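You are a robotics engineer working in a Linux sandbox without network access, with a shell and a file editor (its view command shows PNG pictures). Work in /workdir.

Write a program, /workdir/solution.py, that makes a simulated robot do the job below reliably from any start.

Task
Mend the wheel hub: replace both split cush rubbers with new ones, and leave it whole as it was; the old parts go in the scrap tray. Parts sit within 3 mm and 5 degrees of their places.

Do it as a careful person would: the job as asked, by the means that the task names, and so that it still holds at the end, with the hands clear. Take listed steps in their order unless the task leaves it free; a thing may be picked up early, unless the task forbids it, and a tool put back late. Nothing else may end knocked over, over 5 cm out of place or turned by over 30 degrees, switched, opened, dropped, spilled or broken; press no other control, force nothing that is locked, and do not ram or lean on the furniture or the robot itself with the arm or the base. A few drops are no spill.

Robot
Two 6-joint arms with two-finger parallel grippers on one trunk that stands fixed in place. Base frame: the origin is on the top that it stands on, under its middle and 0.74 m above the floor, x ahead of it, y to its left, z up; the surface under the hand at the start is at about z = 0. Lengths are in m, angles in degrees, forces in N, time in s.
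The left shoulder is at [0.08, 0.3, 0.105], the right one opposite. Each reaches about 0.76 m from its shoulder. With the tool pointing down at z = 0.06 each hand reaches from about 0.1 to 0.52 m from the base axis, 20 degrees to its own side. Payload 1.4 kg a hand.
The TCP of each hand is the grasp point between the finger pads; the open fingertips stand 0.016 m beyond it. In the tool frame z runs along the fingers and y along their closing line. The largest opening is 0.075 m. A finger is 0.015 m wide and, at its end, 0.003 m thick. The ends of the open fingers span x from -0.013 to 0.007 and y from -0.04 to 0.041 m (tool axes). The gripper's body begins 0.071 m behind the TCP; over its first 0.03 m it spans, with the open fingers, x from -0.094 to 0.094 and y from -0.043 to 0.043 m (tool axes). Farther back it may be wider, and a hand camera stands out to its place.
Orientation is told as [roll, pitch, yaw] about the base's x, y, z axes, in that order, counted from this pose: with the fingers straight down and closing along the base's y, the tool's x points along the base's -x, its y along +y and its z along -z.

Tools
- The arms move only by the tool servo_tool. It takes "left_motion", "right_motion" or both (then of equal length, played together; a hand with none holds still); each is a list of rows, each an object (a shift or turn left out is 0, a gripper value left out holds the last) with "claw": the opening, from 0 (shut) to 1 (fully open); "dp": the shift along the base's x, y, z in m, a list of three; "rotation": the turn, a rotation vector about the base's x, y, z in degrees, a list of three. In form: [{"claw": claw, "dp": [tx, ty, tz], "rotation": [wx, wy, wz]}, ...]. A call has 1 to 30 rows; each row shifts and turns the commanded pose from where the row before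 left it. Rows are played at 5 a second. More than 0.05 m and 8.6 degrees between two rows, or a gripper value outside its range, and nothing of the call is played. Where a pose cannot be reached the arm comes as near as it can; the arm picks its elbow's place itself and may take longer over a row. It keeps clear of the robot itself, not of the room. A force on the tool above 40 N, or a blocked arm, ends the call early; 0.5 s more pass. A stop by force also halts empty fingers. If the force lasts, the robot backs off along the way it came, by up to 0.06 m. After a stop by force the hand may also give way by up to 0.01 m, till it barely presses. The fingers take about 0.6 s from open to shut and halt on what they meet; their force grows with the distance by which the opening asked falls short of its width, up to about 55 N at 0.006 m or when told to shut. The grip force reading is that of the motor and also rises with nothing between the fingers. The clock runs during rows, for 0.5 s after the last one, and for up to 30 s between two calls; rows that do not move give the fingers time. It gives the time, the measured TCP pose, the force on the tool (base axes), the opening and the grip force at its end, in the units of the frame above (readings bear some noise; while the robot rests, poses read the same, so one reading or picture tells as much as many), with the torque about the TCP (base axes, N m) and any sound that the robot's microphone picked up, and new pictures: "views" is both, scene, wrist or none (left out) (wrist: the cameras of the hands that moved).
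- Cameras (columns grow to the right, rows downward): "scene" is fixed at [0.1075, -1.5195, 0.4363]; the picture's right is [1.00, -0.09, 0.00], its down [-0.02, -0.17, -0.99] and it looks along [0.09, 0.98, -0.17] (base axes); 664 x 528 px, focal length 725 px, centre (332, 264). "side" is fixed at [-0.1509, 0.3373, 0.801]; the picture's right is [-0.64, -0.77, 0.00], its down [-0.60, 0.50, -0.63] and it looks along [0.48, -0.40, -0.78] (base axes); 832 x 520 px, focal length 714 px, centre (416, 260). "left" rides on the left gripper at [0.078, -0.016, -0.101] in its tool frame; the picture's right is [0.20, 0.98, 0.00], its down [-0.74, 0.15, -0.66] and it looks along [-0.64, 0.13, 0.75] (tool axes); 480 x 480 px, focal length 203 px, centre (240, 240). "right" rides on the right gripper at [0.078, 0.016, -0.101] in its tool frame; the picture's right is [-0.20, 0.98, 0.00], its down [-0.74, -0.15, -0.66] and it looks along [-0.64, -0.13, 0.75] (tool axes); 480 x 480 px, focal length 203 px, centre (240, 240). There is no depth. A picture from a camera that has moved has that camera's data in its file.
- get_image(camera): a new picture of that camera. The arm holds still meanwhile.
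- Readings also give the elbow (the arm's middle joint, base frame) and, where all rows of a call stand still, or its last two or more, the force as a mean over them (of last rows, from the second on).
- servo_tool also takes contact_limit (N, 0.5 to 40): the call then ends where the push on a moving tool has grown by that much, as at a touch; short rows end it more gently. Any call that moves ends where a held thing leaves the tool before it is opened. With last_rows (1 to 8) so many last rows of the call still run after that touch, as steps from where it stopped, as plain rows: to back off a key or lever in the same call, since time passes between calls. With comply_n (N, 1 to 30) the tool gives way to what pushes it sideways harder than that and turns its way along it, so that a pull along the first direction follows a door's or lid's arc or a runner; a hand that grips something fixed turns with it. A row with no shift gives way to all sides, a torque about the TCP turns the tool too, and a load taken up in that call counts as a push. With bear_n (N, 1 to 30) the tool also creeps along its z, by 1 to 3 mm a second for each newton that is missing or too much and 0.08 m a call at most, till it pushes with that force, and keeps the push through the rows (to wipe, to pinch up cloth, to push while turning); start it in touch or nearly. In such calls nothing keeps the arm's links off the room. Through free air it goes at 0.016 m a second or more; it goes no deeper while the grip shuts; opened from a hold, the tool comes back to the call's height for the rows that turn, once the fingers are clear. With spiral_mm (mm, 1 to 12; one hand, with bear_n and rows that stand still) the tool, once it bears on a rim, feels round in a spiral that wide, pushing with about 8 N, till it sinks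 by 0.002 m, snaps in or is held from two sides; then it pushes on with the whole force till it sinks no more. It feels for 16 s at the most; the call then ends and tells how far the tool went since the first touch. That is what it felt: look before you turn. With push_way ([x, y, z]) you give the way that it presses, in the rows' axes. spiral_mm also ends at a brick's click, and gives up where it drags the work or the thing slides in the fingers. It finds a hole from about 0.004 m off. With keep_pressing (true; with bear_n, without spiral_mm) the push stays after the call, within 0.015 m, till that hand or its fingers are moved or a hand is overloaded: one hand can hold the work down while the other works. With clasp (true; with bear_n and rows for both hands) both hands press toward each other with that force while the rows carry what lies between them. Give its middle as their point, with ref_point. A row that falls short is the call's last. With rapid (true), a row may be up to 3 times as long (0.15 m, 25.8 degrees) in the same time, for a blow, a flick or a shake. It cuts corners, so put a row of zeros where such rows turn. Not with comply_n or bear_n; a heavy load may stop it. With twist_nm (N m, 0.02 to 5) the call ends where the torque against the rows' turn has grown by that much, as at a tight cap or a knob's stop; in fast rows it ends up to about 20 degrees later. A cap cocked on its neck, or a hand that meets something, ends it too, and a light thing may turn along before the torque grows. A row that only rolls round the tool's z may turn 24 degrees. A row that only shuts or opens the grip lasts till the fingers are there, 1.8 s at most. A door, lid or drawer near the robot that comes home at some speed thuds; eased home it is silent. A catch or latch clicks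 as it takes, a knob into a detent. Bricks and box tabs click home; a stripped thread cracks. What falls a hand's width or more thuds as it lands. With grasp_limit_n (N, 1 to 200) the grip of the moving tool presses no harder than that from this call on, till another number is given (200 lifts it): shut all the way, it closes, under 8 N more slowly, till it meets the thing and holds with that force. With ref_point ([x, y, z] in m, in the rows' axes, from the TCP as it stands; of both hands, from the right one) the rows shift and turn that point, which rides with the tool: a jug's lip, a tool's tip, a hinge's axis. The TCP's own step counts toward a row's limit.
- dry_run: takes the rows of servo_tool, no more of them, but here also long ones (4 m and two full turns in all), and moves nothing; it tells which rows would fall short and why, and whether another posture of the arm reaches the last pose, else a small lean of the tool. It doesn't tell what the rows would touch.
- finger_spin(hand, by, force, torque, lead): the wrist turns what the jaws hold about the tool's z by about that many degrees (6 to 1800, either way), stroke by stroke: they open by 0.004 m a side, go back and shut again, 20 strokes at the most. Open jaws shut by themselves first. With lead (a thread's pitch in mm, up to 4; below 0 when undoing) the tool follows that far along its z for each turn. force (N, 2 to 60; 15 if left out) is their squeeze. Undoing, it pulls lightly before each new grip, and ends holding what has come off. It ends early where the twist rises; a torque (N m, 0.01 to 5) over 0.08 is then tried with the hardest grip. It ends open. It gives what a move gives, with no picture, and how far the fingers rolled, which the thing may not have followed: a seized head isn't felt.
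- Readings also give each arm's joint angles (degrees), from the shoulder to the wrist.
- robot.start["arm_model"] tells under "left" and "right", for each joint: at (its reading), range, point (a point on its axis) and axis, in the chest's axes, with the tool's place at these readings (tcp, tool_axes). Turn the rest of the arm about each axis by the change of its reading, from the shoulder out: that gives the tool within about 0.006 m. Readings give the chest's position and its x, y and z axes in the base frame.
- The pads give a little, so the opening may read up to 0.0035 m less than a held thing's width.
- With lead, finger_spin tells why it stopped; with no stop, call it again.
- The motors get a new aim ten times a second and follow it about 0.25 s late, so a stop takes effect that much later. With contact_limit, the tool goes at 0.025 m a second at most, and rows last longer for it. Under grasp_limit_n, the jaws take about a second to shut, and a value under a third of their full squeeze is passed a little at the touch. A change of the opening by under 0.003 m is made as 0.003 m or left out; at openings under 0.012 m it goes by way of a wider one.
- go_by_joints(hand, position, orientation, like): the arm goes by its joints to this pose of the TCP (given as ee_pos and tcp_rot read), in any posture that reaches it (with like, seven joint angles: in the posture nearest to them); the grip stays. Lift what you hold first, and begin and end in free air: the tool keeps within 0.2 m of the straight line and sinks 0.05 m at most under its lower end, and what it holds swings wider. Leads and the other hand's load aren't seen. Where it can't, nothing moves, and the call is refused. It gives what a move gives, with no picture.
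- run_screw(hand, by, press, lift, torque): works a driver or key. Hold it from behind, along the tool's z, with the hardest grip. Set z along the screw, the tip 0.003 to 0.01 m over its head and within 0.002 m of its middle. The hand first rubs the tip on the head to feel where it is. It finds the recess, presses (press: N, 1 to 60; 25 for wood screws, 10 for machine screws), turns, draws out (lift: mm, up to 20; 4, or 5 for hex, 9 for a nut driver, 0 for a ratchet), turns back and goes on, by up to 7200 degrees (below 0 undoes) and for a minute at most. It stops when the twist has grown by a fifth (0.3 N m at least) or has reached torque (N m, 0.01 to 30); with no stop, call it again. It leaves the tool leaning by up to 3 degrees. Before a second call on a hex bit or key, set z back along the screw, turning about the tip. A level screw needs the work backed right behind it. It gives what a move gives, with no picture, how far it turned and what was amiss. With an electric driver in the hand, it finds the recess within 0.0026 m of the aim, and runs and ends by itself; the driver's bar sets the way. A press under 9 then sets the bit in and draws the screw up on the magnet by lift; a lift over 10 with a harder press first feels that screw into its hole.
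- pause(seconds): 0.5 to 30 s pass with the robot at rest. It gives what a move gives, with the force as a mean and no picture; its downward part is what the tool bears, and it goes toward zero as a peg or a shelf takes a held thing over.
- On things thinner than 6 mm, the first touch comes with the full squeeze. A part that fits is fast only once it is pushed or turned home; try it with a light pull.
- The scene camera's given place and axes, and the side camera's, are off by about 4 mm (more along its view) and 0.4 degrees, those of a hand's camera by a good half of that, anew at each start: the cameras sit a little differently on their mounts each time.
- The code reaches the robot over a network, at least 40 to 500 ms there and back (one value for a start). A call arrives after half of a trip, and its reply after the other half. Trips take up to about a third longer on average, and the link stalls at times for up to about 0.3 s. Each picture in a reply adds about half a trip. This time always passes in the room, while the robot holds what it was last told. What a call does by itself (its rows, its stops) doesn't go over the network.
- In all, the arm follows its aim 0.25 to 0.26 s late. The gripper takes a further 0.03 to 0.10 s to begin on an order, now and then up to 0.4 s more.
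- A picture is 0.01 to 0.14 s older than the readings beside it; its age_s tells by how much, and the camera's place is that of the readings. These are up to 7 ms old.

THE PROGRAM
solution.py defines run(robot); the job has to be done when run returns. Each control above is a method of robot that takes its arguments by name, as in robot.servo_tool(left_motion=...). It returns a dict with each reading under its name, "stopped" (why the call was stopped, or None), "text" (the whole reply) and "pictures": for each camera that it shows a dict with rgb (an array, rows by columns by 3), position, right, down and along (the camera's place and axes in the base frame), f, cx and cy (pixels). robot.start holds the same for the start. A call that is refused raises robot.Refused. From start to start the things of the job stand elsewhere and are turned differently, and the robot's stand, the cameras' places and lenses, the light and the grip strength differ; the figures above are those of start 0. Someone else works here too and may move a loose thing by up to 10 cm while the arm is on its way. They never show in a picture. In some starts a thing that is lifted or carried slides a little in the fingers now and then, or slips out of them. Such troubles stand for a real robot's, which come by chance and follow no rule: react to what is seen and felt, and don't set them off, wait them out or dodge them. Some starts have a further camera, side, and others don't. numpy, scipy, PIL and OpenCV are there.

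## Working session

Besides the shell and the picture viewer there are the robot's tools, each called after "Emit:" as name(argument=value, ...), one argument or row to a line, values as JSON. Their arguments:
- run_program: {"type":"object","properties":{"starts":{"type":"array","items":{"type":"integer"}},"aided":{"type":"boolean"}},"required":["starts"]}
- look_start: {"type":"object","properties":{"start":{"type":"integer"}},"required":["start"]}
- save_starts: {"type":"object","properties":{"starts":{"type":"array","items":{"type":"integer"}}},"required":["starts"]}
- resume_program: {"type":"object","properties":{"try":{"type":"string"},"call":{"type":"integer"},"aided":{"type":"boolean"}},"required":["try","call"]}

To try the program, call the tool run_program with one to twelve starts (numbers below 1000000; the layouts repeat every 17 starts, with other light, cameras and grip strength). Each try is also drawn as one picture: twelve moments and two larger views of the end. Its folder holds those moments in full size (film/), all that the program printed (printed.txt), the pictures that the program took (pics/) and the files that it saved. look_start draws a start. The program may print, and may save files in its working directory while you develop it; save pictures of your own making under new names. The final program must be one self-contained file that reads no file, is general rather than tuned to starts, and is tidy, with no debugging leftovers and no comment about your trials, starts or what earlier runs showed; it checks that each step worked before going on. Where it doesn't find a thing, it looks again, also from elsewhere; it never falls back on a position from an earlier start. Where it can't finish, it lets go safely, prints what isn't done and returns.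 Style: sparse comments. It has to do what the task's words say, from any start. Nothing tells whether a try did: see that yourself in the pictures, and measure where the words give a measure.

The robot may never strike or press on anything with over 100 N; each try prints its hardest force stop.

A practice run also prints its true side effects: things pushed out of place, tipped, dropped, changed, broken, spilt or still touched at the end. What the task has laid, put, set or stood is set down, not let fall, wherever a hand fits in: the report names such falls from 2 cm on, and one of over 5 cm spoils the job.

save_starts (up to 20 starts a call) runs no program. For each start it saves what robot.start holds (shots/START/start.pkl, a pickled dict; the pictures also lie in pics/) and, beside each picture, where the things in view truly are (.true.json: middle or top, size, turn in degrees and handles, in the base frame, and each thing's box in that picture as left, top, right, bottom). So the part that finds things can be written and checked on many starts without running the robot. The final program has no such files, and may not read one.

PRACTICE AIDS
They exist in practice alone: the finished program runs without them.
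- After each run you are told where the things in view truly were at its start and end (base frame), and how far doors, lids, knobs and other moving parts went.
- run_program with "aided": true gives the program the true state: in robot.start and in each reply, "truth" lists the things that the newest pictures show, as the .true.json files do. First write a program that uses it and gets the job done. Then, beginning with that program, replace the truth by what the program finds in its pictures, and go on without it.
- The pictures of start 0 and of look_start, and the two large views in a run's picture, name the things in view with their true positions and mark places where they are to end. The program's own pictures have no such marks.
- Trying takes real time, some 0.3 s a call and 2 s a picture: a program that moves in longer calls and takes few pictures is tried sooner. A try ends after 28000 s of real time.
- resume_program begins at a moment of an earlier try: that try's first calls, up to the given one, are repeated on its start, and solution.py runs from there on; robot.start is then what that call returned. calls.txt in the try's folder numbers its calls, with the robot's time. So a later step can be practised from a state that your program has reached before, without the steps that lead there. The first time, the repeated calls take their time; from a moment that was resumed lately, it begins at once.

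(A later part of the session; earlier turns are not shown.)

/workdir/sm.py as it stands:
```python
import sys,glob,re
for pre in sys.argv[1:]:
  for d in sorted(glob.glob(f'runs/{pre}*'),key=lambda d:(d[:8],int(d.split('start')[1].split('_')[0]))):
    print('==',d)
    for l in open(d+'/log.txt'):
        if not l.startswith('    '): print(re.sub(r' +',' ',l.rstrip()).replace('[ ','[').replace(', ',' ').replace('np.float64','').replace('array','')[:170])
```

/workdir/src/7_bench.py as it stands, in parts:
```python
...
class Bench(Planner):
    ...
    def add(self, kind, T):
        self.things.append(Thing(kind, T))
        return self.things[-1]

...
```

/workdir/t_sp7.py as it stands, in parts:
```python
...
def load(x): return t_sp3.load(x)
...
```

Emit:
run_program(
  starts=[99,100,101,102,103,104,105,106,107,108,109,110],
  aided=true,
)

```text
start 99: the program ran to its end; ended at 391 s after 140 calls; force stops 0; side effects: none; picture: runs/032_start99/film.png
truly, at the start (base frame, m): cush rubber middle [0.285, -0.173, 0.014], turned 21.0 degrees; cush rubber middle [-0.027, 0.246, 0.014], turned -148.0 degrees; cush rubber middle [0.224, -0.094, 0.062], turned -90.0 degrees; sprocket carrier middle [0.21, -0.05, 0.082], turned -90.0 degrees; axle spacer middle [0.21, -0.05, 0.112], turned -90.0 degrees; split cush rubber middle [0.173, -0.077, 0.062], turned -90.0 degrees; cork friction plate middle [0.315, -0.45, 0.016], turned -12.0 degrees; scrap tray middle [0.257, 0.143, 0.015], turned 66.0 degrees; ribbed board middle [0.315, -0.53, 0.007], turned -90.0 degrees; wheel hub leaflet middle [0.472, 0.021, 0.133], turned -93.0 degrees; cork friction plate middle [0.155, -0.45, 0.016], turned -64.0 degrees; wheel hub middle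 [0.21, -0.05, 0.033], turned -90.0 degrees; cork friction plate middle [0.315, -0.61, 0.016], turned -38.0 degrees; ribbed board middle [0.155, -0.53, 0.007], turned -90.0 degrees; cork friction plate middle [0.155, -0.61, 0.016], turned -90.0 degrees
truly, at the end (base frame, m): cush rubber middle [0.256, -0.05, 0.062], turned -90.0 degrees; cush rubber middle [0.173, -0.077, 0.062], turned 90.0 degrees; cush rubber middle [0.173, -0.023, 0.062], turned -90.0 degrees; cush rubber middle [0.225, -0.006, 0.062], turned -5.0 degrees; cush rubber middle [0.224, -0.094, 0.062], turned -90.0 degrees; sprocket carrier middle [0.21, -0.05, 0.082], turned -90.0 degrees; axle spacer middle [0.21, -0.05, 0.112], turned -90.0 degrees; split cush rubber middle [0.267, 0.169, 0.018], turned -60.0 degrees; split cush rubber middle [0.245, 0.117, 0.018], turned -10.0 degrees; cork friction plate middle [0.315, -0.45, 0.016], turned -12.0 degrees; cork friction plate middle [0.155, -0.45, 0.016], turned -64.0 degrees; ribbed board middle [0.315, -0.53, 0.007], turned -90.0 degrees; ribbed board middle [0.155, -0.53, 0.007], turned -90.0 degrees; scrap tray middle [0.257, 0.143, 0.015], turned 66.0 degrees; cork friction plate middle [0.315, -0.61, 0.016], turned -38.0 degrees; cork friction plate middle [0.155, -0.61, 0.016], turned -90.0 degrees
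! 70 the good rubber is not where it was thought to be
! 77 dropped
! 83 the good rubber is not where it was thought to be
! 89 there is no clear way for the arm

start 100: the program ran to its end; ended at 277 s after 117 calls; force stops 0; side effects: none; picture: runs/032_start100/film.png
truly, at the start (base frame, m): cush rubber middle [0.185, 0.094, 0.014], turned -15.0 degrees; cush rubber middle [0.199, 0.229, 0.014], turned 107.0 degrees; cush rubber middle [0.324, 0.006, 0.062], turned -90.0 degrees; sprocket carrier middle [0.31, 0.05, 0.082], turned -90.0 degrees; axle spacer middle [0.31, 0.05, 0.112], turned -90.0 degrees; split cush rubber middle [0.273, 0.023, 0.062], turned -90.0 degrees; scrap tray top [0.36, 0.27, 0.004], turned -90.0 degrees; cork friction plate middle [0.415, -0.35, 0.016], turned -12.0 degrees; scrap tray middle [0.36, 0.27, 0.015], turned -90.0 degrees; ribbed board middle [0.415, -0.43, 0.007], turned -90.0 degrees; cork friction plate middle [0.255, -0.35, 0.016], turned -64.0 degrees; wheel hub leaflet middle [0.535, 0.163, 0.133], turned -91.0 degrees; ribbed board middle [0.255, -0.43, 0.007], turned -90.0 degrees; cork friction plate middle [0.415, -0.51, 0.016], turned -38.0 degrees; cork friction plate middle [0.255, -0.51, 0.016], turned -90.0 degrees; wheel hub middle [0.31, 0.05, 0.033], turned -90.0 degrees
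truly, at the end (base frame, m): cush rubber middle [0.324, 0.093, 0.062], turned 164.0 degrees; cush rubber middle [0.272, 0.023, 0.062], turned 127.0 degrees; cush rubber middle [0.324, 0.006, 0.062], turned -90.0 degrees; sprocket carrier middle [0.31, 0.05, 0.082], turned -90.0 degrees; axle spacer middle [0.309, 0.05, 0.112], turned -90.0 degrees; split cush rubber middle [0.36, 0.229, 0.018], turned -40.0 degrees; scrap tray top [0.36, 0.27, 0.004], turned -90.0 degrees; cork friction plate middle [0.255, -0.35, 0.016], turned -64.0 degrees; ribbed board middle [0.255, -0.43, 0.007], turned -90.0 degrees; cork friction plate middle [0.255, -0.51, 0.016], turned -90.0 degrees; scrap tray middle [0.36, 0.27, 0.015], turned -90.0 degrees; cork friction plate middle [0.415, -0.35, 0.016], turned -12.0 degrees; ribbed board middle [0.415, -0.43, 0.007], turned -90.0 degrees; cork friction plate middle [0.415, -0.51, 0.016], turned -38.0 degrees; parts board middle [0.43, -0.7, 0.011], turned -90.0 degrees; wheel hub leaflet middle [0.535, 0.163, 0.133], turned -91.0 degrees

start 101: the program ran to its end; ended at 269 s after 117 calls; force stops 0; side effects: none; picture: runs/032_start101/film.png
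truly, at the start (base frame, m): cush rubber middle [0.137, -0.061, 0.014], turned 85.0 degrees; cush rubber middle [0.251, 0.302, 0.014], turned -160.0 degrees; cush rubber middle [0.324, -0.094, 0.062], turned -90.0 degrees; sprocket carrier middle [0.31, -0.05, 0.082], turned -90.0 degrees; axle spacer middle [0.31, -0.05, 0.112], turned -90.0 degrees; split cush rubber middle [0.273, -0.077, 0.062], turned -90.0 degrees; scrap tray top [0.348, 0.112, 0.004], turned 9.0 degrees; cork friction plate middle [0.415, -0.45, 0.016], turned -12.0 degrees; scrap tray middle [0.348, 0.112, 0.015], turned 9.0 degrees; cork friction plate middle [0.255, -0.45, 0.016], turned -64.0 degrees; ribbed board middle [0.415, -0.53, 0.007], turned -90.0 degrees; wheel hub middle [0.31, -0.05, 0.033], turned -90.0 degrees; ribbed board middle [0.255, -0.53, 0.007], turned -90.0 degrees; wheel hub leaflet middle [0.572, -0.048, 0.133], turned -91.0 degrees; cork friction plate middle [0.415, -0.61, 0.016], turned -38.0 degrees; cork friction plate middle [0.255, -0.61, 0.016], turned -90.0 degrees
truly, at the end (base frame, m): cush rubber middle [0.356, -0.05, 0.062], turned -90.0 degrees; cush rubber middle [0.272, -0.077, 0.062], turned -5.0 degrees; cush rubber middle [0.273, -0.023, 0.062], turned -90.0 degrees; cush rubber middle [0.325, -0.007, 0.062], turned -141.0 degrees; cush rubber middle [0.324, -0.094, 0.062], turned -90.0 degrees; sprocket carrier middle [0.31, -0.05, 0.082], turned -90.0 degrees; axle spacer middle [0.31, -0.05, 0.112], turned -90.0 degrees; split cush rubber middle [0.376, 0.117, 0.018], turned -60.0 degrees; scrap tray top [0.348, 0.112, 0.004], turned 9.0 degrees; cork friction plate middle [0.255, -0.45, 0.016], turned -64.0 degrees; ribbed board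 middle [0.255, -0.53, 0.007], turned -90.0 degrees; cork friction plate middle [0.415, -0.45, 0.016], turned -12.0 degrees; cork friction plate middle [0.255, -0.61, 0.016], turned -90.0 degrees; scrap tray middle [0.348, 0.112, 0.015], turned 9.0 degrees; ribbed board middle [0.415, -0.53, 0.007], turned -90.0 degrees; cork friction plate middle [0.415, -0.61, 0.016], turned -38.0 degrees

start 102: the program ran to its end; ended at 345 s after 118 calls; force stops 0; side effects: none; picture: runs/032_start102/film.png
truly, at the start (base frame, m): cush rubber middle [0.188, 0.02, 0.014], turned -129.0 degrees; cush rubber middle [0.141, 0.137, 0.014], turned -176.0 degrees; sprocket carrier middle [0.31, 0.0, 0.082], turned -90.0 degrees; axle spacer middle [0.31, 0.0, 0.112], turned -90.0 degrees; scrap tray top [0.353, 0.178, 0.004], turned -86.0 degrees; cork friction plate middle [0.415, -0.4, 0.016], turned -12.0 degrees; scrap tray middle [0.353, 0.178, 0.015], turned -86.0 degrees; cork friction plate middle [0.255, -0.4, 0.016], turned -64.0 degrees; ribbed board middle [0.415, -0.48, 0.007], turned -90.0 degrees; ribbed board middle [0.255, -0.48, 0.007], turned -90.0 degrees; cork friction plate middle [0.415, -0.56, 0.016], turned -38.0 degrees; wheel hub leaflet middle [0.542, 0.013, 0.133], turned -86.0 degrees; cork friction plate middle [0.255, -0.56, 0.016], turned -90.0 degrees; wheel hub middle [0.31, 0.0, 0.033], turned -90.0 degrees
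truly, at the end (base frame, m): cush rubber middle [0.356, 0.0, 0.062], turned -90.0 degrees; cush rubber middle [0.325, 0.043, 0.062], turned 81.0 degrees; cush rubber middle [0.273, 0.027, 0.062], turned -90.0 degrees; cush rubber middle [0.273, -0.027, 0.062], turned 153.0 degrees; cush rubber middle [0.324, -0.044, 0.062], turned -90.0 degrees; sprocket carrier middle [0.31, 0.0, 0.082], turned -91.0 degrees; axle spacer middle [0.31, 0.0, 0.112], turned -90.0 degrees; split cush rubber middle [0.355, 0.153, 0.018], turned -89.0 degrees; split cush rubber middle [0.35, 0.204, 0.018], turned -90.0 degrees; scrap tray top [0.353, 0.178, 0.004], turned -86.0 degrees; cork friction plate middle [0.255, -0.4, 0.016], turned -64.0 degrees; ribbed board middle [0.255, -0.48, 0.007], turned -90.0 degrees; cork friction plate middle [0.255, -0.56, 0.016], turned -90.0 degrees; cork friction plate middle [0.415, -0.4, 0.016], turned -12.0 degrees; scrap tray middle [0.353, 0.178, 0.015], turned -86.0 degrees; ribbed board middle [0.415, -0.48, 0.007], turned -90.0 degrees

start 103: the program ran to its end; ended at 283 s after 117 calls; force stops 0; side effects: none; picture: runs/032_start103/film.png
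truly, at the start (base frame, m): cush rubber middle [0.091, 0.09, 0.014], turned 154.0 degrees; cush rubber middle [0.223, 0.027, 0.062], turned -90.0 degrees; cush rubber middle [0.162, 0.176, 0.014], turned 131.0 degrees; cush rubber middle [0.274, -0.044, 0.062], turned -90.0 degrees; sprocket carrier middle [0.26, 0.0, 0.082], turned -90.0 degrees; axle spacer middle [0.26, 0.0, 0.112], turned -90.0 degrees; split cush rubber middle [0.223, -0.027, 0.062], turned -90.0 degrees; cork friction plate middle [0.365, -0.4, 0.016], turned -12.0 degrees; cork friction plate middle [0.205, -0.4, 0.016], turned -64.0 degrees; scrap tray middle [0.251, 0.291, 0.015], turned 160.0 degrees; ribbed board middle [0.365, -0.48, 0.007], turned -90.0 degrees; ribbed board middle [0.205, -0.48, 0.007], turned -90.0 degrees; wheel hub leaflet middle [0.495, -0.089, 0.133], turned -95.0 degrees; cork friction plate middle [0.365, -0.56, 0.016], turned -38.0 degrees; cork friction plate middle [0.205, -0.56, 0.016], turned -90.0 degrees; wheel hub middle [0.26, 0.0, 0.033], turned -90.0 degrees
truly, at the end (base frame, m): cush rubber middle [0.306, 0.0, 0.062], turned -90.0 degrees; cush rubber middle [0.222, -0.028, 0.062], turned -147.0 degrees; cush rubber middle [0.223, 0.027, 0.062], turned -90.0 degrees; cush rubber middle [0.274, 0.044, 0.062], turned 30.0 degrees; cush rubber middle [0.274, -0.044, 0.062], turned -90.0 degrees; sprocket carrier middle [0.26, 0.0, 0.082], turned -90.0 degrees; axle spacer middle [0.26, 0.0, 0.112], turned -90.0 degrees; split cush rubber middle [0.224, 0.301, 0.018], turned -30.0 degrees; split cush rubber middle [0.29, 0.277, 0.018], turned 51.0 degrees; cork friction plate middle [0.205, -0.4, 0.016], turned -64.0 degrees; scrap tray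 middle [0.251, 0.291, 0.015], turned 160.0 degrees; ribbed board middle [0.205, -0.48, 0.007], turned -90.0 degrees; cork friction plate middle [0.365, -0.4, 0.016], turned -12.0 degrees; cork friction plate middle [0.205, -0.56, 0.016], turned -90.0 degrees; ribbed board middle [0.365, -0.48, 0.007], turned -90.0 degrees; cork friction plate middle [0.365, -0.56, 0.016], turned -38.0 degrees

start 104: the program ran to its end; ended at 289 s after 122 calls; force stops 0; side effects: none; picture: runs/032_start104/film.png
truly, at the start (base frame, m): cush rubber middle [0.423, -0.063, 0.014], turned 127.0 degrees; cush rubber middle [0.203, -0.166, 0.014], turned 132.0 degrees; cush rubber middle [0.324, -0.094, 0.062], turned -90.0 degrees; sprocket carrier middle [0.31, -0.05, 0.082], turned -90.0 degrees; axle spacer middle [0.31, -0.05, 0.112], turned -90.0 degrees; split cush rubber middle [0.273, -0.077, 0.062], turned -90.0 degrees; scrap tray top [0.351, 0.139, 0.004], turned -40.0 degrees; cork friction plate middle [0.415, -0.45, 0.016], turned -12.0 degrees; scrap tray middle [0.351, 0.139, 0.015], turned -40.0 degrees; cork friction plate middle [0.255, -0.45, 0.016], turned -64.0 degrees; ribbed board middle [0.415, -0.53, 0.007], turned -90.0 degrees; wheel hub middle [0.31, -0.05, 0.033], turned -90.0 degrees; ribbed board middle [0.255, -0.53, 0.007], turned -90.0 degrees; wheel hub leaflet middle [0.583, -0.027, 0.133], turned -89.0 degrees; cork friction plate middle [0.415, -0.61, 0.016], turned -38.0 degrees; cork friction plate middle [0.255, -0.61, 0.016], turned -90.0 degrees
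truly, at the end (base frame, m): cush rubber middle [0.356, -0.05, 0.062], turned -90.0 degrees; cush rubber middle [0.324, -0.006, 0.062], turned 178.0 degrees; cush rubber middle [0.273, -0.023, 0.062], turned -90.0 degrees; cush rubber middle [0.272, -0.077, 0.062], turned -147.0 degrees; cush rubber middle [0.324, -0.094, 0.062], turned -90.0 degrees; sprocket carrier middle [0.31, -0.05, 0.082], turned -90.0 degrees; axle spacer middle [0.31, -0.05, 0.112], turned -90.0 degrees; split cush rubber middle [0.372, 0.12, 0.018], turned -91.0 degrees; split cush rubber middle [0.331, 0.156, 0.018], turned -81.0 degrees; scrap tray top [0.351, 0.139, 0.004], turned -40.0 degrees; cork friction plate middle [0.255, -0.45, 0.016], turned -64.0 degrees; ribbed board middle [0.255, -0.53, 0.007], turned -90.0 degrees; cork friction plate middle [0.415, -0.45, 0.016], turned -12.0 degrees; cork friction plate middle [0.255, -0.61, 0.016], turned -90.0 degrees; scrap tray middle [0.351, 0.139, 0.015], turned -40.0 degrees; ribbed board middle [0.415, -0.53, 0.007], turned -90.0 degrees
! 83 the good rubber does not go into its seat

start 105: the program ran to its end; ended at 307 s after 117 calls; force stops 0; side effects: none; picture: runs/032_start105/film.png
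truly, at the start (base frame, m): cush rubber middle [0.075, 0.091, 0.014], turned -122.0 degrees; cush rubber middle [0.273, 0.027, 0.062], turned -90.0 degrees; cush rubber middle [0.189, 0.14, 0.014], turned 139.0 degrees; cush rubber middle [0.324, -0.044, 0.062], turned -90.0 degrees; sprocket carrier middle [0.31, 0.0, 0.082], turned -90.0 degrees; axle spacer middle [0.31, 0.0, 0.112], turned -90.0 degrees; split cush rubber middle [0.273, -0.027, 0.062], turned -90.0 degrees; scrap tray top [0.36, 0.22, 0.004], turned -90.0 degrees; scrap tray middle [0.36, 0.22, 0.015], turned -90.0 degrees; cork friction plate middle [0.415, -0.4, 0.016], turned -12.0 degrees; cork friction plate middle [0.255, -0.4, 0.016], turned -64.0 degrees; ribbed board middle [0.415, -0.48, 0.007], turned -90.0 degrees; ribbed board middle [0.255, -0.48, 0.007], turned -90.0 degrees; cork friction plate middle [0.415, -0.56, 0.016], turned -38.0 degrees; cork friction plate middle [0.255, -0.56, 0.016], turned -90.0 degrees; wheel hub middle [0.31, 0.0, 0.033], turned -90.0 degrees
truly, at the end (base frame, m): cush rubber middle [0.273, -0.027, 0.062], turned 5.0 degrees; cush rubber middle [0.273, 0.027, 0.062], turned -90.0 degrees; cush rubber middle [0.324, 0.044, 0.062], turned -140.0 degrees; cush rubber middle [0.324, -0.044, 0.062], turned -90.0 degrees; sprocket carrier middle [0.31, 0.0, 0.082], turned -90.0 degrees; axle spacer middle [0.31, 0.001, 0.112], turned -90.0 degrees; split cush rubber middle [0.359, 0.191, 0.018], turned -90.0 degrees; split cush rubber middle [0.359, 0.261, 0.018], turned -9.0 degrees; scrap tray top [0.36, 0.22, 0.004], turned -90.0 degrees; cork friction plate middle [0.255, -0.4, 0.016], turned -64.0 degrees; ribbed board middle [0.255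, -0.48, 0.007], turned -90.0 degrees; cork friction plate middle [0.255, -0.56, 0.016], turned -90.0 degrees; scrap tray middle [0.36, 0.22, 0.015], turned -90.0 degrees; cork friction plate middle [0.415, -0.4, 0.016], turned -12.0 degrees; ribbed board middle [0.415, -0.48, 0.007], turned -90.0 degrees; cork friction plate middle [0.415, -0.56, 0.016], turned -38.0 degrees

start 106: the program ran to its end; ended at 314 s after 113 calls; force stops 0; side effects: none; picture: runs/032_start106/film.png
truly, at the start (base frame, m): cush rubber middle [0.356, -0.05, 0.062], turned -90.0 degrees; cush rubber middle [0.439, -0.122, 0.014], turned -99.0 degrees; cush rubber middle [0.208, 0.093, 0.014], turned -34.0 degrees; cush rubber middle [0.324, -0.094, 0.062], turned -90.0 degrees; sprocket carrier middle [0.31, -0.05, 0.082], turned -90.0 degrees; axle spacer middle [0.31, -0.05, 0.112], turned -90.0 degrees; split cush rubber middle [0.273, -0.077, 0.062], turned -90.0 degrees; scrap tray top [0.36, 0.17, 0.004], turned -90.0 degrees; scrap tray middle [0.36, 0.17, 0.015], turned -90.0 degrees; cork friction plate middle [0.415, -0.45, 0.016], turned -12.0 degrees; cork friction plate middle [0.255, -0.45, 0.016], turned -64.0 degrees; ribbed board middle [0.415, -0.53, 0.007], turned -90.0 degrees; wheel hub middle [0.31, -0.05, 0.033], turned -90.0 degrees; wheel hub leaflet middle [0.592, -0.071, 0.133], turned -91.0 degrees; ribbed board middle [0.255, -0.53, 0.007], turned -90.0 degrees; cork friction plate middle [0.415, -0.61, 0.016], turned -38.0 degrees
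truly, at the end (base frame, m): cush rubber middle [0.356, -0.05, 0.062], turned -90.0 degrees; cush rubber middle [0.324, -0.006, 0.062], turned -118.0 degrees; cush rubber middle [0.273, -0.023, 0.062], turned -90.0 degrees; cush rubber middle [0.272, -0.077, 0.062], turned -145.0 degrees; cush rubber middle [0.324, -0.094, 0.062], turned -90.0 degrees; sprocket carrier middle [0.31, -0.05, 0.082], turned -90.0 degrees; axle spacer middle [0.31, -0.05, 0.112], turned -90.0 degrees; split cush rubber middle [0.361, 0.197, 0.018], turned -91.0 degrees; split cush rubber middle [0.359, 0.143, 0.018], turned -90.0 degrees; scrap tray top [0.36, 0.17, 0.004], turned -90.0 degrees; cork friction plate middle [0.255, -0.45, 0.016], turned -64.0 degrees; ribbed board middle [0.255, -0.53, 0.007], turned -90.0 degrees; scrap tray middle [0.36, 0.17, 0.015], turned -90.0 degrees; cork friction plate middle [0.415, -0.45, 0.016], turned -12.0 degrees; cork friction plate middle [0.255, -0.61, 0.016], turned -90.0 degrees; ribbed board middle [0.415, -0.53, 0.007], turned -90.0 degrees

start 107: the program ran to its end; ended at 274 s after 117 calls; force stops 0; side effects: none; picture: runs/032_start107/film.png
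truly, at the start (base frame, m): cush rubber middle [0.126, 0.102, 0.014], turned -93.0 degrees; cush rubber middle [0.118, 0.048, 0.014], turned -139.0 degrees; cush rubber middle [0.324, -0.094, 0.062], turned -90.0 degrees; sprocket carrier middle [0.31, -0.05, 0.082], turned -90.0 degrees; axle spacer middle [0.31, -0.05, 0.112], turned -90.0 degrees; split cush rubber middle [0.273, -0.077, 0.062], turned -90.0 degrees; scrap tray top [0.36, 0.17, 0.004], turned -90.0 degrees; scrap tray middle [0.36, 0.17, 0.015], turned -90.0 degrees; cork friction plate middle [0.415, -0.45, 0.016], turned -12.0 degrees; cork friction plate middle [0.255, -0.45, 0.016], turned -64.0 degrees; ribbed board middle [0.415, -0.53, 0.007], turned -90.0 degrees; wheel hub middle [0.31, -0.05, 0.033], turned -90.0 degrees; wheel hub leaflet middle [0.558, 0.065, 0.133], turned -89.0 degrees; ribbed board middle [0.255, -0.53, 0.007], turned -90.0 degrees; cork friction plate middle [0.415, -0.61, 0.016], turned -38.0 degrees
truly, at the end (base frame, m): cush rubber middle [0.356, -0.05, 0.062], turned -90.0 degrees; cush rubber middle [0.273, -0.077, 0.062], turned -144.0 degrees; cush rubber middle [0.273, -0.023, 0.062], turned -90.0 degrees; cush rubber middle [0.324, -0.007, 0.062], turned 179.0 degrees; cush rubber middle [0.324, -0.094, 0.062], turned -90.0 degrees; sprocket carrier middle [0.31, -0.05, 0.082], turned -90.0 degrees; axle spacer middle [0.31, -0.05, 0.112], turned -90.0 degrees; split cush rubber middle [0.364, 0.196, 0.018], turned -90.0 degrees; scrap tray top [0.36, 0.17, 0.004], turned -90.0 degrees; cork friction plate middle [0.255, -0.45, 0.016], turned -64.0 degrees; ribbed board middle [0.255, -0.53, 0.007], turned -90.0 degrees; scrap tray middle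 [0.36, 0.17, 0.015], turned -90.0 degrees; cork friction plate middle [0.255, -0.61, 0.016], turned -90.0 degrees; cork friction plate middle [0.415, -0.45, 0.016], turned -12.0 degrees; ribbed board middle [0.415, -0.53, 0.007], turned -90.0 degrees; cork friction plate middle [0.415, -0.61, 0.016], turned -38.0 degrees

start 108: the program ran to its end; ended at 283 s after 117 calls; force stops 0; side effects: none; picture: runs/032_start108/film.png
truly, at the start (base frame, m): cush rubber middle [0.356, -0.05, 0.062], turned -90.0 degrees; cush rubber middle [0.341, -0.165, 0.014], turned 27.0 degrees; cush rubber middle [0.286, 0.109, 0.014], turned 170.0 degrees; sprocket carrier middle [0.31, -0.05, 0.082], turned -90.0 degrees; axle spacer middle [0.31, -0.05, 0.112], turned -90.0 degrees; scrap tray top [0.239, 0.27, 0.004], turned -27.0 degrees; cork friction plate middle [0.415, -0.45, 0.016], turned -12.0 degrees; scrap tray middle [0.239, 0.27, 0.015], turned -27.0 degrees; cork friction plate middle [0.255, -0.45, 0.016], turned -64.0 degrees; wheel hub leaflet middle [0.556, -0.108, 0.133], turned -81.0 degrees; ribbed board middle [0.415, -0.53, 0.007], turned -90.0 degrees; wheel hub middle [0.31, -0.05, 0.033], turned -90.0 degrees; ribbed board middle [0.255, -0.53, 0.007], turned -90.0 degrees; cork friction plate middle [0.415, -0.61, 0.016], turned -38.0 degrees; cork friction plate middle [0.255, -0.61, 0.016], turned -90.0 degrees
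truly, at the end (base frame, m): cush rubber middle [0.356, -0.05, 0.062], turned -90.0 degrees; cush rubber middle [0.273, -0.078, 0.062], turned -173.0 degrees; cush rubber middle [0.273, -0.023, 0.062], turned -90.0 degrees; cush rubber middle [0.325, -0.006, 0.062], turned 18.0 degrees; cush rubber middle [0.324, -0.094, 0.062], turned -90.0 degrees; sprocket carrier middle [0.31, -0.05, 0.082], turned -90.0 degrees; axle spacer middle [0.31, -0.05, 0.112], turned -90.0 degrees; split cush rubber middle [0.264, 0.258, 0.018], turned -1.0 degrees; split cush rubber middle [0.215, 0.283, 0.018], turned -101.0 degrees; scrap tray top [0.239, 0.27, 0.004], turned -27.0 degrees; cork friction plate middle [0.255, -0.45, 0.016], turned -64.0 degrees; scrap tray middle [0.239, 0.27, 0.015], turned -27.0 degrees; ribbed board middle [0.255, -0.53, 0.007], turned -90.0 degrees; cork friction plate middle [0.415, -0.45, 0.016], turned -12.0 degrees; cork friction plate middle [0.255, -0.61, 0.016], turned -90.0 degrees; ribbed board middle [0.415, -0.53, 0.007], turned -90.0 degrees

start 109: the program ran to its end; ended at 282 s after 117 calls; force stops 0; side effects: none; picture: runs/032_start109/film.png
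truly, at the start (base frame, m): cush rubber middle [0.151, 0.147, 0.014], turned -69.0 degrees; cush rubber middle [0.273, -0.023, 0.062], turned -90.0 degrees; cush rubber middle [0.198, 0.237, 0.014], turned 41.0 degrees; cush rubber middle [0.324, -0.094, 0.062], turned -90.0 degrees; sprocket carrier middle [0.31, -0.05, 0.082], turned -90.0 degrees; axle spacer middle [0.31, -0.05, 0.112], turned -90.0 degrees; split cush rubber middle [0.273, -0.077, 0.062], turned -90.0 degrees; scrap tray top [0.36, 0.17, 0.004], turned -90.0 degrees; scrap tray middle [0.36, 0.17, 0.015], turned -90.0 degrees; cork friction plate middle [0.415, -0.45, 0.016], turned -12.0 degrees; wheel hub leaflet middle [0.563, -0.132, 0.133], turned -92.0 degrees; cork friction plate middle [0.255, -0.45, 0.016], turned -64.0 degrees; ribbed board middle [0.415, -0.53, 0.007], turned -90.0 degrees; wheel hub middle [0.31, -0.05, 0.033], turned -90.0 degrees; ribbed board middle [0.255, -0.53, 0.007], turned -90.0 degrees; cork friction plate middle [0.415, -0.61, 0.016], turned -38.0 degrees
truly, at the end (base frame, m): cush rubber middle [0.356, -0.05, 0.062], turned -90.0 degrees; cush rubber middle [0.272, -0.077, 0.062], turned 91.0 degrees; cush rubber middle [0.273, -0.023, 0.062], turned -90.0 degrees; cush rubber middle [0.324, -0.006, 0.062], turned -38.0 degrees; cush rubber middle [0.324, -0.094, 0.062], turned -90.0 degrees; sprocket carrier middle [0.31, -0.05, 0.082], turned -90.0 degrees; axle spacer middle [0.31, -0.05, 0.112], turned -90.0 degrees; split cush rubber middle [0.363, 0.197, 0.018], turned -90.0 degrees; split cush rubber middle [0.36, 0.129, 0.018], turned -121.0 degrees; scrap tray top [0.36, 0.17, 0.004], turned -90.0 degrees; cork friction plate middle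 [0.255, -0.45, 0.016], turned -64.0 degrees; ribbed board middle [0.255, -0.53, 0.007], turned -90.0 degrees; scrap tray middle [0.36, 0.17, 0.015], turned -90.0 degrees; cork friction plate middle [0.415, -0.45, 0.016], turned -12.0 degrees; cork friction plate middle [0.255, -0.61, 0.016], turned -90.0 degrees; ribbed board middle [0.415, -0.53, 0.007], turned -90.0 degrees

start 110: the program ran to its end; ended at 317 s after 127 calls; force stops 0; side effects: none; picture: runs/032_start110/film.png
truly, at the start (base frame, m): cush rubber middle [0.306, 0.2, 0.062], turned -90.0 degrees; cush rubber middle [0.007, 0.42, 0.014], turned -30.0 degrees; cush rubber middle [0.33, 0.322, 0.014], turned 177.0 degrees; cush rubber middle [0.274, 0.156, 0.062], turned -90.0 degrees; sprocket carrier middle [0.26, 0.2, 0.082], turned -90.0 degrees; axle spacer middle [0.26, 0.2, 0.112], turned -90.0 degrees; scrap tray top [0.21, 0.519, 0.004], turned -22.0 degrees; ribbed board middle [0.365, -0.28, 0.007], turned -90.0 degrees; cork friction plate middle [0.365, -0.36, 0.016], turned -38.0 degrees; wheel hub leaflet middle [0.541, 0.231, 0.133], turned -91.0 degrees; cork friction plate middle [0.365, -0.2, 0.016], turned -12.0 degrees; wheel hub middle [0.26, 0.2, 0.033], turned -90.0 degrees; ribbed board middle [0.205, -0.28, 0.007], turned -90.0 degrees; cork friction plate middle [0.205, -0.36, 0.016], turned -90.0 degrees; cork friction plate middle [0.205, -0.2, 0.016], turned -64.0 degrees; parts board middle [0.38, -0.55, 0.011], turned -90.0 degrees
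truly, at the end (base frame, m): cush rubber middle [0.306, 0.2, 0.062], turned -90.0 degrees; cush rubber middle [0.222, 0.173, 0.062], turned 122.0 degrees; cush rubber middle [0.273, 0.244, 0.062], turned 136.0 degrees; cush rubber middle [0.274, 0.156, 0.062], turned -90.0 degrees; sprocket carrier middle [0.26, 0.2, 0.082], turned -90.0 degrees; axle spacer middle [0.26, 0.2, 0.112], turned -90.0 degrees; split cush rubber middle [0.238, 0.508, 0.018], turned -90.0 degrees; split cush rubber middle [0.174, 0.535, 0.018], turned -79.0 degrees; scrap tray top [0.21, 0.519, 0.004], turned -22.0 degrees; cork friction plate middle [0.205, -0.36, 0.016], turned -90.0 degrees; scrap tray middle [0.21, 0.519, 0.015], turned -22.0 degrees; ribbed board middle [0.205, -0.28, 0.007], turned -90.0 degrees; cork friction plate middle [0.365, -0.36, 0.016], turned -38.0 degrees; wheel hub middle [0.26, 0.2, 0.033], turned -90.0 degrees; ribbed board middle [0.365, -0.28, 0.007], turned -90.0 degrees; parts board middle [0.38, -0.55, 0.011], turned -90.0 degrees
```

```bash
cd /workdir; sed -n '/\[68\]/,/\[96\]/p' runs/032_start99/log.txt | grep -v 'offsets\|glide off\|spot \|hold \[' | sed 's/   */ /g' | cut -c1-175 | head -90
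```

```text
 [68] t 197.8 right [0.1577, -0.0545, 0.1144] [1.1, -6.1, 68.2] F [0.4, 1.6, -1.3] w 0.0422 0.1 
 hub [211.3 -51. 62.2] rot [ 0.3 0. -0.2] 0.99
 seat [(0.6, 0.86), (0.6, 0.86), (13.8, 0.32)]
 seat error 0.6
 grasp good rubber left 1.12 lean 0 [156. -28. 145. 58. 91. 26.]
 route [0.04 0. ] [0. 0.] 0.85
 [69] t 203.5 right [0.244, -0.4246, 0.2175] [2.9, -30.3, -37.3] F [1.0, 0.0, 1.4] w 0.0422 0.1 
 route [0.08 0. ] [0.08 0. ] 1.1
 [70] t 210.5 left [-0.0582, 0.2662, 0.1279] [-2.0, -4.9, -128.9] F [0.7, 1.2, 0.9] w 0.0422 0.0 
 rubber [-26.7 242.6 11.3] rot [ 0. 0.1 -0. ] 71 [0.84]
! 70 the good rubber is not where it was thought to be
 grasp good rubber left 0.52 lean 0 [137. -26. 144. 56. 91. 38.]
 route [0.015 0. ] [0.015 0. ] 0.18
 [71] t 213.6 left [-0.0557, 0.2275, 0.1255] [-2.4, -3.8, -99.2] F [-1.2, -0.8, 0.9] w 0.0422 0.1 
 rubber [-25.5 243. 13.1] rot [-0. 0.1 -0. ] 71 [0.88]
 [72] t 216.3 left [-0.0552, 0.2279, 0.0571] [-2.6, -4.2, -99.2] F [-0.7, 0.3, 0.8] w 0.0422 0.2 
 rubber [-25.5 243. 13.4] rot [-0. 0.1 -0. ] 71 [0.84]
 [73] t 218.7 left [-0.0565, 0.2274, 0.0376] [-2.6, -4.2, -99.2] F [-0.2, -0.1, 0.6] w 0.0422 0.0 
 [74] t 220.1 left [-0.0563, 0.2278, 0.0376] [-2.8, -4.4, -99.2] F [0.0, -0.8, 5.4] w 0.023 50.6 
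 TRUTH cush ru [-0.027, 0.246, 0.014] -147.0 0
 [75] t 221.1 left [-0.0563, 0.2278, 0.0376] [-2.8, -4.4, -99.2] F [-0.2, -1.4, 5.6] w 0.023 50.1 
 held 0.91 [0.3 0. 0.1]
 [76] t 223.3 left [-0.0561, 0.2275, 0.0964] [-2.9, -4.5, -99.4] F [2.3, -0.1, -2.0] w 0.0 38.7 stopped in row 7 (left hand): the held thing left the tool; the commanded pose 
 note 76 stopped in row 7 (left hand): the held thing left the tool; the commanded pose is now the measured one None
 SLIDE 76 cush rubber [ 1.4 -31.2 57.4] tilt 90 0 w 0.0
 TRUTH cush ru [-0.057, 0.249, 0.015] -87.0 90
 [77] t 225.3 left [-0.0562, 0.2274, 0.0963] [-2.9, -4.5, -99.4] F [0.7, 0.2, -0.4] w 0.0 38.7 stopped in row 7 (left hand): the held thing left the tool; the commanded pose i
 note 77 stopped in row 7 (left hand): the held thing left the tool; the commanded pose is now the measured one None
 SLIDE 77 cush rubber [ 1.5 -31.2 57.3] tilt 90 0 w 0.0
! 77 dropped
 [78] t 226.7 left [-0.0562, 0.2272, 0.0963] [-2.9, -4.5, -99.3] F [0.5, -0.8, 0.8] w 0.0423 0.0 
 [79] t 228.7 left [-0.0559, 0.2281, 0.1463] [-3.0, -4.6, -99.4] F [0.8, 0.1, -1.3] w 0.0423 0.1 
 route [0. 0.] [0.04 0.14] 0.65
 [80] t 233.3 left [0.2021, -0.0676, 0.1681] [0.0, -24.0, -69.1] F [-0.9, 3.6, -2.5] w 0.075 0.0 
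 hub [212.3 -51.7 62.1] rot [-0.4 0.1 0.2] 0.99
 pockets ['good', 'empty', 'good', 'good', 'good'] ['good', None, 'good', 'good', 'good']
 route [0. 0.] [0. 0.] 0.15
 [81] t 237.4 left [0.205, -0.0693, 0.1667] [-4.9, -21.7, 2.9] F [0.5, -5.2, 2.3] w 0.075 0.1 
 hub [213.2 -51.8 62.4] rot [-0.2 -0.3 -0.1] 0.98
 pockets ['good', 'empty', 'good', 'good', 'good'] ['good', 'empty', 'good', 'good', 'good']
 route [0.04 0.14] [0.08 0. ] 0.8
 [82] t 244.4 left [-0.0592, 0.2339, 0.1349] [-3.0, -24.3, -117.4] F [-0.2, -0.2, 1.3] w 0.075 0.0 
 grasp good rubber left 0.09 lean 0 [146. -20. 141. 55. 91. 37.]
 route [0. 0.] [0. 0.] 0.07
 [83] t 246.7 left [-0.0818, 0.2336, 0.1268] [-2.4, -4.6, -108.9] F [1.0, 1.2, -1.8] w 0.042 0.0 
 rubber [-55.6 244.3 15.6] rot [-2.5 90. 2.5] 11 [0.96]
! 83 the good rubber is not where it was thought to be
 grasp good rubber left 0.49 lean 38 [167. 24. 117. 72. 97. -6.]
 route [0. 0.] [0. 0.] 0.17
 [84] t 250.8 left [-0.1076, 0.237, 0.0944] [3.8, 28.2, -173.8] F [0.9, -0.7, 1.2] w 0.042 0.0 
 rubber [-54.2 244. 16.4] rot [-2.2 90. 2.2] 11 [0.96]
 [85] t 253.0 left [-0.0905, 0.2404, 0.0406] [2.8, 33.5, -174.9] F [-2.4, -0.5, -0.2] w 0.042 0.2 
 rubber [-55.5 244.5 16.9] rot [-2.4 90. 2.4] 11 [0.89]
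 [86] t 255.1 left [-0.0928, 0.2405, 0.0184] [2.9, 32.9, -174.9] F [-0.7, -0.1, 0.2] w 0.042 0.1 
 [87] t 256.5 left [-0.0933, 0.2405, 0.0184] [2.9, 32.9, -175.0] F [1.5, 1.1, 1.0] w 0.0231 49.9 
 TRUTH cush ru [-0.058, 0.249, 0.015] -87.0 90
 [88] t 257.6 left [-0.0933, 0.2405, 0.0184] [2.9, 32.9, -175.0] F [1.1, 0.1, 0.2] w 0.0231 50.1 
 held 1.0 [-0.9 -0.1 0.6]
 [89] t 260.0 left [-0.0933, 0.2399, 0.0774] [3.0, 32.8, -174.8] F [-0.6, 0.2, -0.6] w 0.0231 49.8 
 TRUTH cush ru [-0.06, 0.248, 0.073] -87.0 90
 held 0.96 [-0.1 -0. -1.1]
 insert 1 0.0 52
 set aside [ 265.4 -217.6 25.1] rot [ 36.9 137.9 -12.5] 0.8
! 89 there is no clear way for the arm
 insert 1 0.03 52
 set aside [-87.6 124.6 25.1] rot [133.7 77.2 -45.9] 1.11
 route [0. 0.] [0. 0.] 0.29
 [90] t 264.8 left [-0.1149, 0.114, 0.1025] [-2.3, -42.4, -117.3] F [-1.2, -1.0, 0.7] w 0.023 50.2 
 SLIDE 90 cush rubber [ 4.4 -5.9 -0.2] tilt 13 165 w 0.023
 TRUTH cush ru [-0.092, 0.126, 0.075] -74.0 13
 [91] t 266.2 left [-0.1168, 0.1149, 0.0809] [-2.4, -42.7, -117.4] F [0.6, 0.2, 1.0] w 0.023 50.1 
 SLIDE 91 cush rubber [ 4.7 -4.6 -1.2] tilt 13 166 w 0.023
 TRUTH cush ru [-0.092, 0.127, 0.054] -74.0 13
 [92] t 268.5 left [-0.1173, 0.1136, 0.049] [-2.5, -43.0, -116.7] F [0.7, 1.0, 0.2] w 0.023 50.2 
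 SLIDE 92 cush rubber [ 4.5 -5.4 -1. ] tilt 12 166 w 0.023
 TRUTH cush ru [-0.093, 0.126, 0.022] -73.0 12
 [93] t 270.0 left [-0.1172, 0.1137, 0.0437] [-2.9, -42.6, -116.3] F [0.9, 1.9, 1.9] w 0.0231 50.3 stopped in row 4 (left hand): the force on the tool changed by as much as wa
 SLIDE 93 cush rubber [ 4.5 -4.5 -1.3] tilt 13 166 w 0.0231
 TRUTH cush ru [-0.092, 0.126, 0.017] -73.0 13
 [94] t 271.4 left [-0.1179, 0.1141, 0.044] [-3.0, -42.7, -116.4] F [1.8, 0.5, 1.4] w 0.0422 0.1 
 TRUTH cush ru [-0.091, 0.129, 0.014] -74.0 0
 [95] t 273.7 left [-0.1167, 0.1139, 0.1134] [-3.0, -42.7, -116.4] F [0.5, -0.5, -2.1] w 0.0422 0.0 
 rubber [-88.8 121.6 15.2] rot [0. 0.1 0. ] 1 [0.98]
 grasp good rubber left 0.1 lean 0 [139. 4. 119. 52. 91. -30.]
 route [0. 0.] [0. 0.] 0.17
 [96] t 277.3 left [-0.1173, 0.1103, 0.1304] [3.1, -4.0, -168.7] F [-2.0, -1.6, 1.6] w 0.0422 0.0 
```

```bash
cd /workdir; python3 sm.py 032_start104 | sed -n '/insert/,$p' | cut -c1-140 | head -48
```

```text
 insert 3 0.0 0
 line 63 [-0.9 0.7 20.8] true z 21 tilt 1
 entry 64 [0.4 1.4 9.7] true z 10 tilt 0 [0.2 -2.1 0.8]
 push 66 5.6 [0.1 -1.5 3.4] true z 6 tilt 0
 push 67 2.8 [-0.7 -2.1 6.4] true z 2 tilt 0
 push 68 0.9 [1.4 -0.2 13.1] true z 1 tilt 0
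 push 69 0.2 [2.4 2.7 22.6] true z 0 tilt 0
 push 70 0.4 [1.2 0.5 24.6] true z 0 tilt 0
 seat error 0.1
 grasp good rubber right 0.9 lean 8 [33. 39. 72. 61. 95. 35.]
 insert 1 0.0 8
 line 82 [-0.2 0.2 22. ] true z 23 tilt 0
 entry 83 [-2.3 -0.1 13.1] true z 14 tilt 1 [-2.4 -2.4 6.4]
! 83 the good rubber does not go into its seat
 insert 1 0.0 8
 line 88 [0.1 0.2 22.4] true z 23 tilt 0
 entry 89 [1.1 1.4 8.5] true z 9 tilt 0 [-3.2 -3.2 0. ]
 push 91 5.1 [-1.9 -2.4 2.9] true z 6 tilt 1
 push 92 0.6 [-2.8 -2. 3. ] true z 1 tilt 0
 push 93 -0.3 [1.2 1.4 10.6] true z 0 tilt 1
 push 94 -0.5 [-0.4 0.4 19.1] true z 0 tilt 1
 seat error -0.2
 pockets ['good' 'good' 'good' 'good' 'good'] ['good' 'good' 'good' 'good' 'good']
 seat errors [0.2 -0.1 1.1 -0.2 0.2]
 take carrier right [inf 0.56] [8. 6. 114. 51. 90. 3.]
 lift [0.8 0.4 -8.8]
 mount 0 15.1 [-0.1 0.7 -4. ]
 push 112 10.4 [1.4 1.1 -4.9] true [0.309 -0.05 0.091] tilt 2
 push 113 5.4 [1.1 0. -5.3] true [0.309 -0.05 0.086] tilt 1
 push 114 1.2 [1.8 2.5 0. ] true [0.31 -0.05 0.082] tilt 0
 push 115 0.5 [3.1 2.8 5.2] true [0.31 -0.05 0.082] tilt 0
 push 116 0.0 [1.8 2.3 10.4] true [0.31 -0.05 0.082] tilt 0
 carrier [-1. 0.5 90.9] rot [0.2 0.3 0.3]
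 spacer 1.0
```

```bash
cd /workdir; cat t_plan.py | head -70; cat e_drop.py e_cdrop.py
```

```text
import pickle,numpy as np, solution as S, t_truth
from solution import *
class R: pass
def job(n):
    r=R(); r.start=pickle.load(open(f'shots/{n}/start.pkl','rb'))
    j=Job(r); th=t_truth.truth(n)
    import glob
    for d in glob.glob('runs/0[12]*'):
        if int(d.split('start')[1].split('_')[0])%17==n and glob.glob(d+'/log.pkl'):
            for _,rec in pickle.load(open(d+'/log.pkl','rb'))[0][:9]:
                for t in rec.get('truth') or []:
                    if 'centre' in t and all(norm(np.array(t['centre'])-u['centre'])>.012 or t['name']!=u['name'] for u in th): th.append(t)
    g=lambda name:[t for t in th if t['name']==name]
    hub=(g('wheel hub') or g('sprocket carrier'))[0]; H=upright(hub['centre'])
    j.hub=j.add('hub',H); j.carrier=j.add('carrier',upright(np.array(hub['centre'][:2])+(-.06,-.2),-PIN_Z))
    t=g('scrap tray')[0]; j.tray=j.add('tray',upright(t['centre'],0,t['yaw']*DEG))
    l=g('wheel hub leaflet')[0]; yaw=(l['yaw']+90)*DEG
    j.leaflet=j.add('leaflet',upright(l['centre'],0,yaw)@pose((-LEAFLET_DEPTH/2,0,0)))
    j.add('wall',pose(Y*(hub['centre'][1]+.51)))
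    for t in g('cush rubber'):
        if t['centre'][2]<.02: j.add('good',upright(t['centre']))
    for arm in j.arms: arm.home=arm.chain.perch(0,.2,.21,25); arm.q=arm.home
    j.kinds=['good','empty','good','empty','good']
    return j
if __name__=='__main__':
  for n in range(8,17):
    j=job(n); S.LINES.clear()
    for r in j.lying('good'):
        try: j.grasp(r,(r,),j.destinations('good'))
        except Retry as e: S.LINES.append(str(e))
        S.LINES[-1]+=str(r.middle[:2])
    for p in (1,3):
        try: j.grasp(Thing('split',j.seat(p)),(j.hub,),j.destinations('split'))
        except Retry as e: S.LINES.append(str(e))
    print(n,' | '.join(' '.join(l.split()[3:7])+(l[l.rindex('['):] if 'good' in l else '') for l in S.LINES))

INJECT += [("split", 0, 90), ("good", 0, 90)]

SKIP = 1
_inject = inject
COUNT = []


def inject(arm, rows, options):
    """Drops the carrier at a random row of a travel."""
    import inspect
    if arm.load is None or arm.load.kind != "carrier" or "follow" not in [f.function for f in inspect.stack()[:5]] or len(rows) < 6:
        return rows
    COUNT.append(1)
    if len(COUNT) != WHICH(arm):
        return rows
    rng = np.random.default_rng(int(abs(sum(arm.robot.start["left_ee_pos"]) + 3 * sum(arm.robot.start["right_tcp_rot"])) * 1e4) + SEED + len(COUNT))
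    k = int(rng.uniform(0, len(rows) - 2))
    n = len(rows)
    rows = [dict(r) for r in rows[:k + 3]]
    rows[k]["claw"] = (arm.width + 0.012) / OPEN
    rows += [{"dp": [0, 0, 0]}] * (k + 3 - len(rows)) + [{"claw": 0.039 / OPEN}, {"dp": [0, 0, 0]}]
    say("! inject", len(RECORDS) - 1, [f.function for f in inspect.stack()[5:7]], k, "of", n)
    options["views"] = "wrist"
    return rows


def WHICH(arm):
    return 1 + int(abs(sum(arm.robot.start["right_ee_pos"])) * 1e4) % 2
```

```bash
cd /workdir; cat t_truth.py; python3 - <<'E'
import pickle,glob,numpy as np
seen={}
for d in sorted(glob.glob('runs/03[0-2]_start*')):
    n=int(d.split('start')[1])
    R,_=pickle.load(open(d+'/log.pkl','rb'))
    tr={}
    for _,r in R[:6]:
        for t in r.get('truth') or []:
            if 'centre' in t and (t['name'] in('scrap tray','wheel hub leaflet','sprocket carrier') or t['name']=='cush rubber' and t['centre'][2]<.03): tr.setdefault(t['name'],set()).add((*t['centre'][:2],t['yaw']))
    seen[n%17]=(tr,R[0][1]['left_ee_pos'],R[0][1]['right_ee_pos'])
for k in sorted(seen):
    tr,l,r=seen[k]; h=np.array(list(tr['sprocket carrier'])[0][:2])
    f=lambda n:[(*(np.array(p[:2])-h).round(3).tolist(),) for p in tr.get(n,[])]
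    print(k,h,'tray',f('scrap tray'),'leaf',f('wheel hub leaflet'),'rub',f('cush rubber'),l[:2])
E
```

```text
import glob,json
def truth(S):
    out={}
    for f in glob.glob(f'shots/{S%17}/pics/*.true.json'):
        d=json.load(open(f))
        for t in (d if isinstance(d,list) else d.get('things',d)):
            if 'centre' in t: out[(t['name'],tuple(t['centre']))]=t
    return list(out.values())
0 [0.31 0.  ] tray [(0.043, 0.178)] leaf [(0.232, 0.013)] rub [(-0.122, 0.02), (-0.169, 0.137)] [0.3987, 0.2978]
1 [0.26 0.  ] tray [(-0.009, 0.291)] leaf [(0.235, -0.089)] rub [(-0.169, 0.09), (-0.098, 0.176)] [0.3987, 0.2976]
2 [ 0.31 -0.05] tray [(0.041, 0.189)] leaf [(0.273, 0.023)] rub [(-0.107, -0.116), (0.113, -0.013)] [0.3984, 0.2981]
3 [0.31 0.  ] tray [(0.05, 0.22)] leaf [(0.232, -0.001)] rub [(-0.121, 0.14), (-0.235, 0.091)] [0.3995, 0.298]
4 [ 0.31 -0.05] tray [(0.05, 0.22)] leaf [(0.282, -0.021)] rub [(0.129, -0.072), (-0.102, 0.143)] [0.399, 0.2977]
5 [ 0.31 -0.05] tray [(0.05, 0.22)] leaf [(0.248, 0.115)] rub [(-0.192, 0.098), (-0.184, 0.152)] [0.3974, 0.2975]
6 [ 0.31 -0.05] tray [(-0.071, 0.32)] leaf [(0.246, -0.058)] rub [(-0.024, 0.159), (0.031, -0.115)] [0.3993, 0.2977]
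7 [ 0.31 -0.05] tray [(0.05, 0.22)] leaf [(0.253, -0.082)] rub [(-0.112, 0.287), (-0.159, 0.197)] [0.3986, 0.2981]
8 [0.26 0.2 ] tray [] leaf [(0.281, 0.031)] rub [(-0.253, 0.22), (0.07, 0.122)] [0.3995, 0.2982]
9 [0.26 0.  ] tray [(0.05, 0.22)] leaf [(0.265, 0.023)] rub [(-0.259, 0.108), (-0.125, 0.04)] [0.3983, 0.2976]
10 [0.31 0.15] tray [(-0.106, 0.331)] leaf [(0.25, 0.076)] rub [(-0.031, 0.124), (-0.167, 0.002)] [0.3979, 0.2979]
11 [ 0.31 -0.05] tray [(-0.065, 0.3)] leaf [(0.24, -0.063)] rub [(0.041, 0.161), (-0.173, 0.089)] [0.3986, 0.2979]
12 [ 0.31 -0.05] tray [(0.001, 0.27)] leaf [(0.237, 0.127)] rub [(-0.215, 0.173), (-0.114, 0.127)] [0.3984, 0.2981]
13 [ 0.31 -0.05] tray [(0.05, 0.22)] leaf [(0.231, -0.065)] rub [(-0.127, -0.077), (-0.075, 0.133)] [0.3982, 0.2981]
14 [ 0.21 -0.05] tray [(0.047, 0.193)] leaf [(0.262, 0.071)] rub [(0.075, -0.123), (-0.237, 0.296)] [0.3997, 0.2977]
15 [0.31 0.05] tray [(0.05, 0.22)] leaf [(0.225, 0.113)] rub [(-0.111, 0.179), (-0.125, 0.044)] [0.3986, 0.2982]
16 [ 0.31 -0.05] tray [(0.038, 0.162)] leaf [(0.262, 0.002)] rub [(-0.059, 0.352), (-0.173, -0.011)] [0.3995, 0.2978]
```

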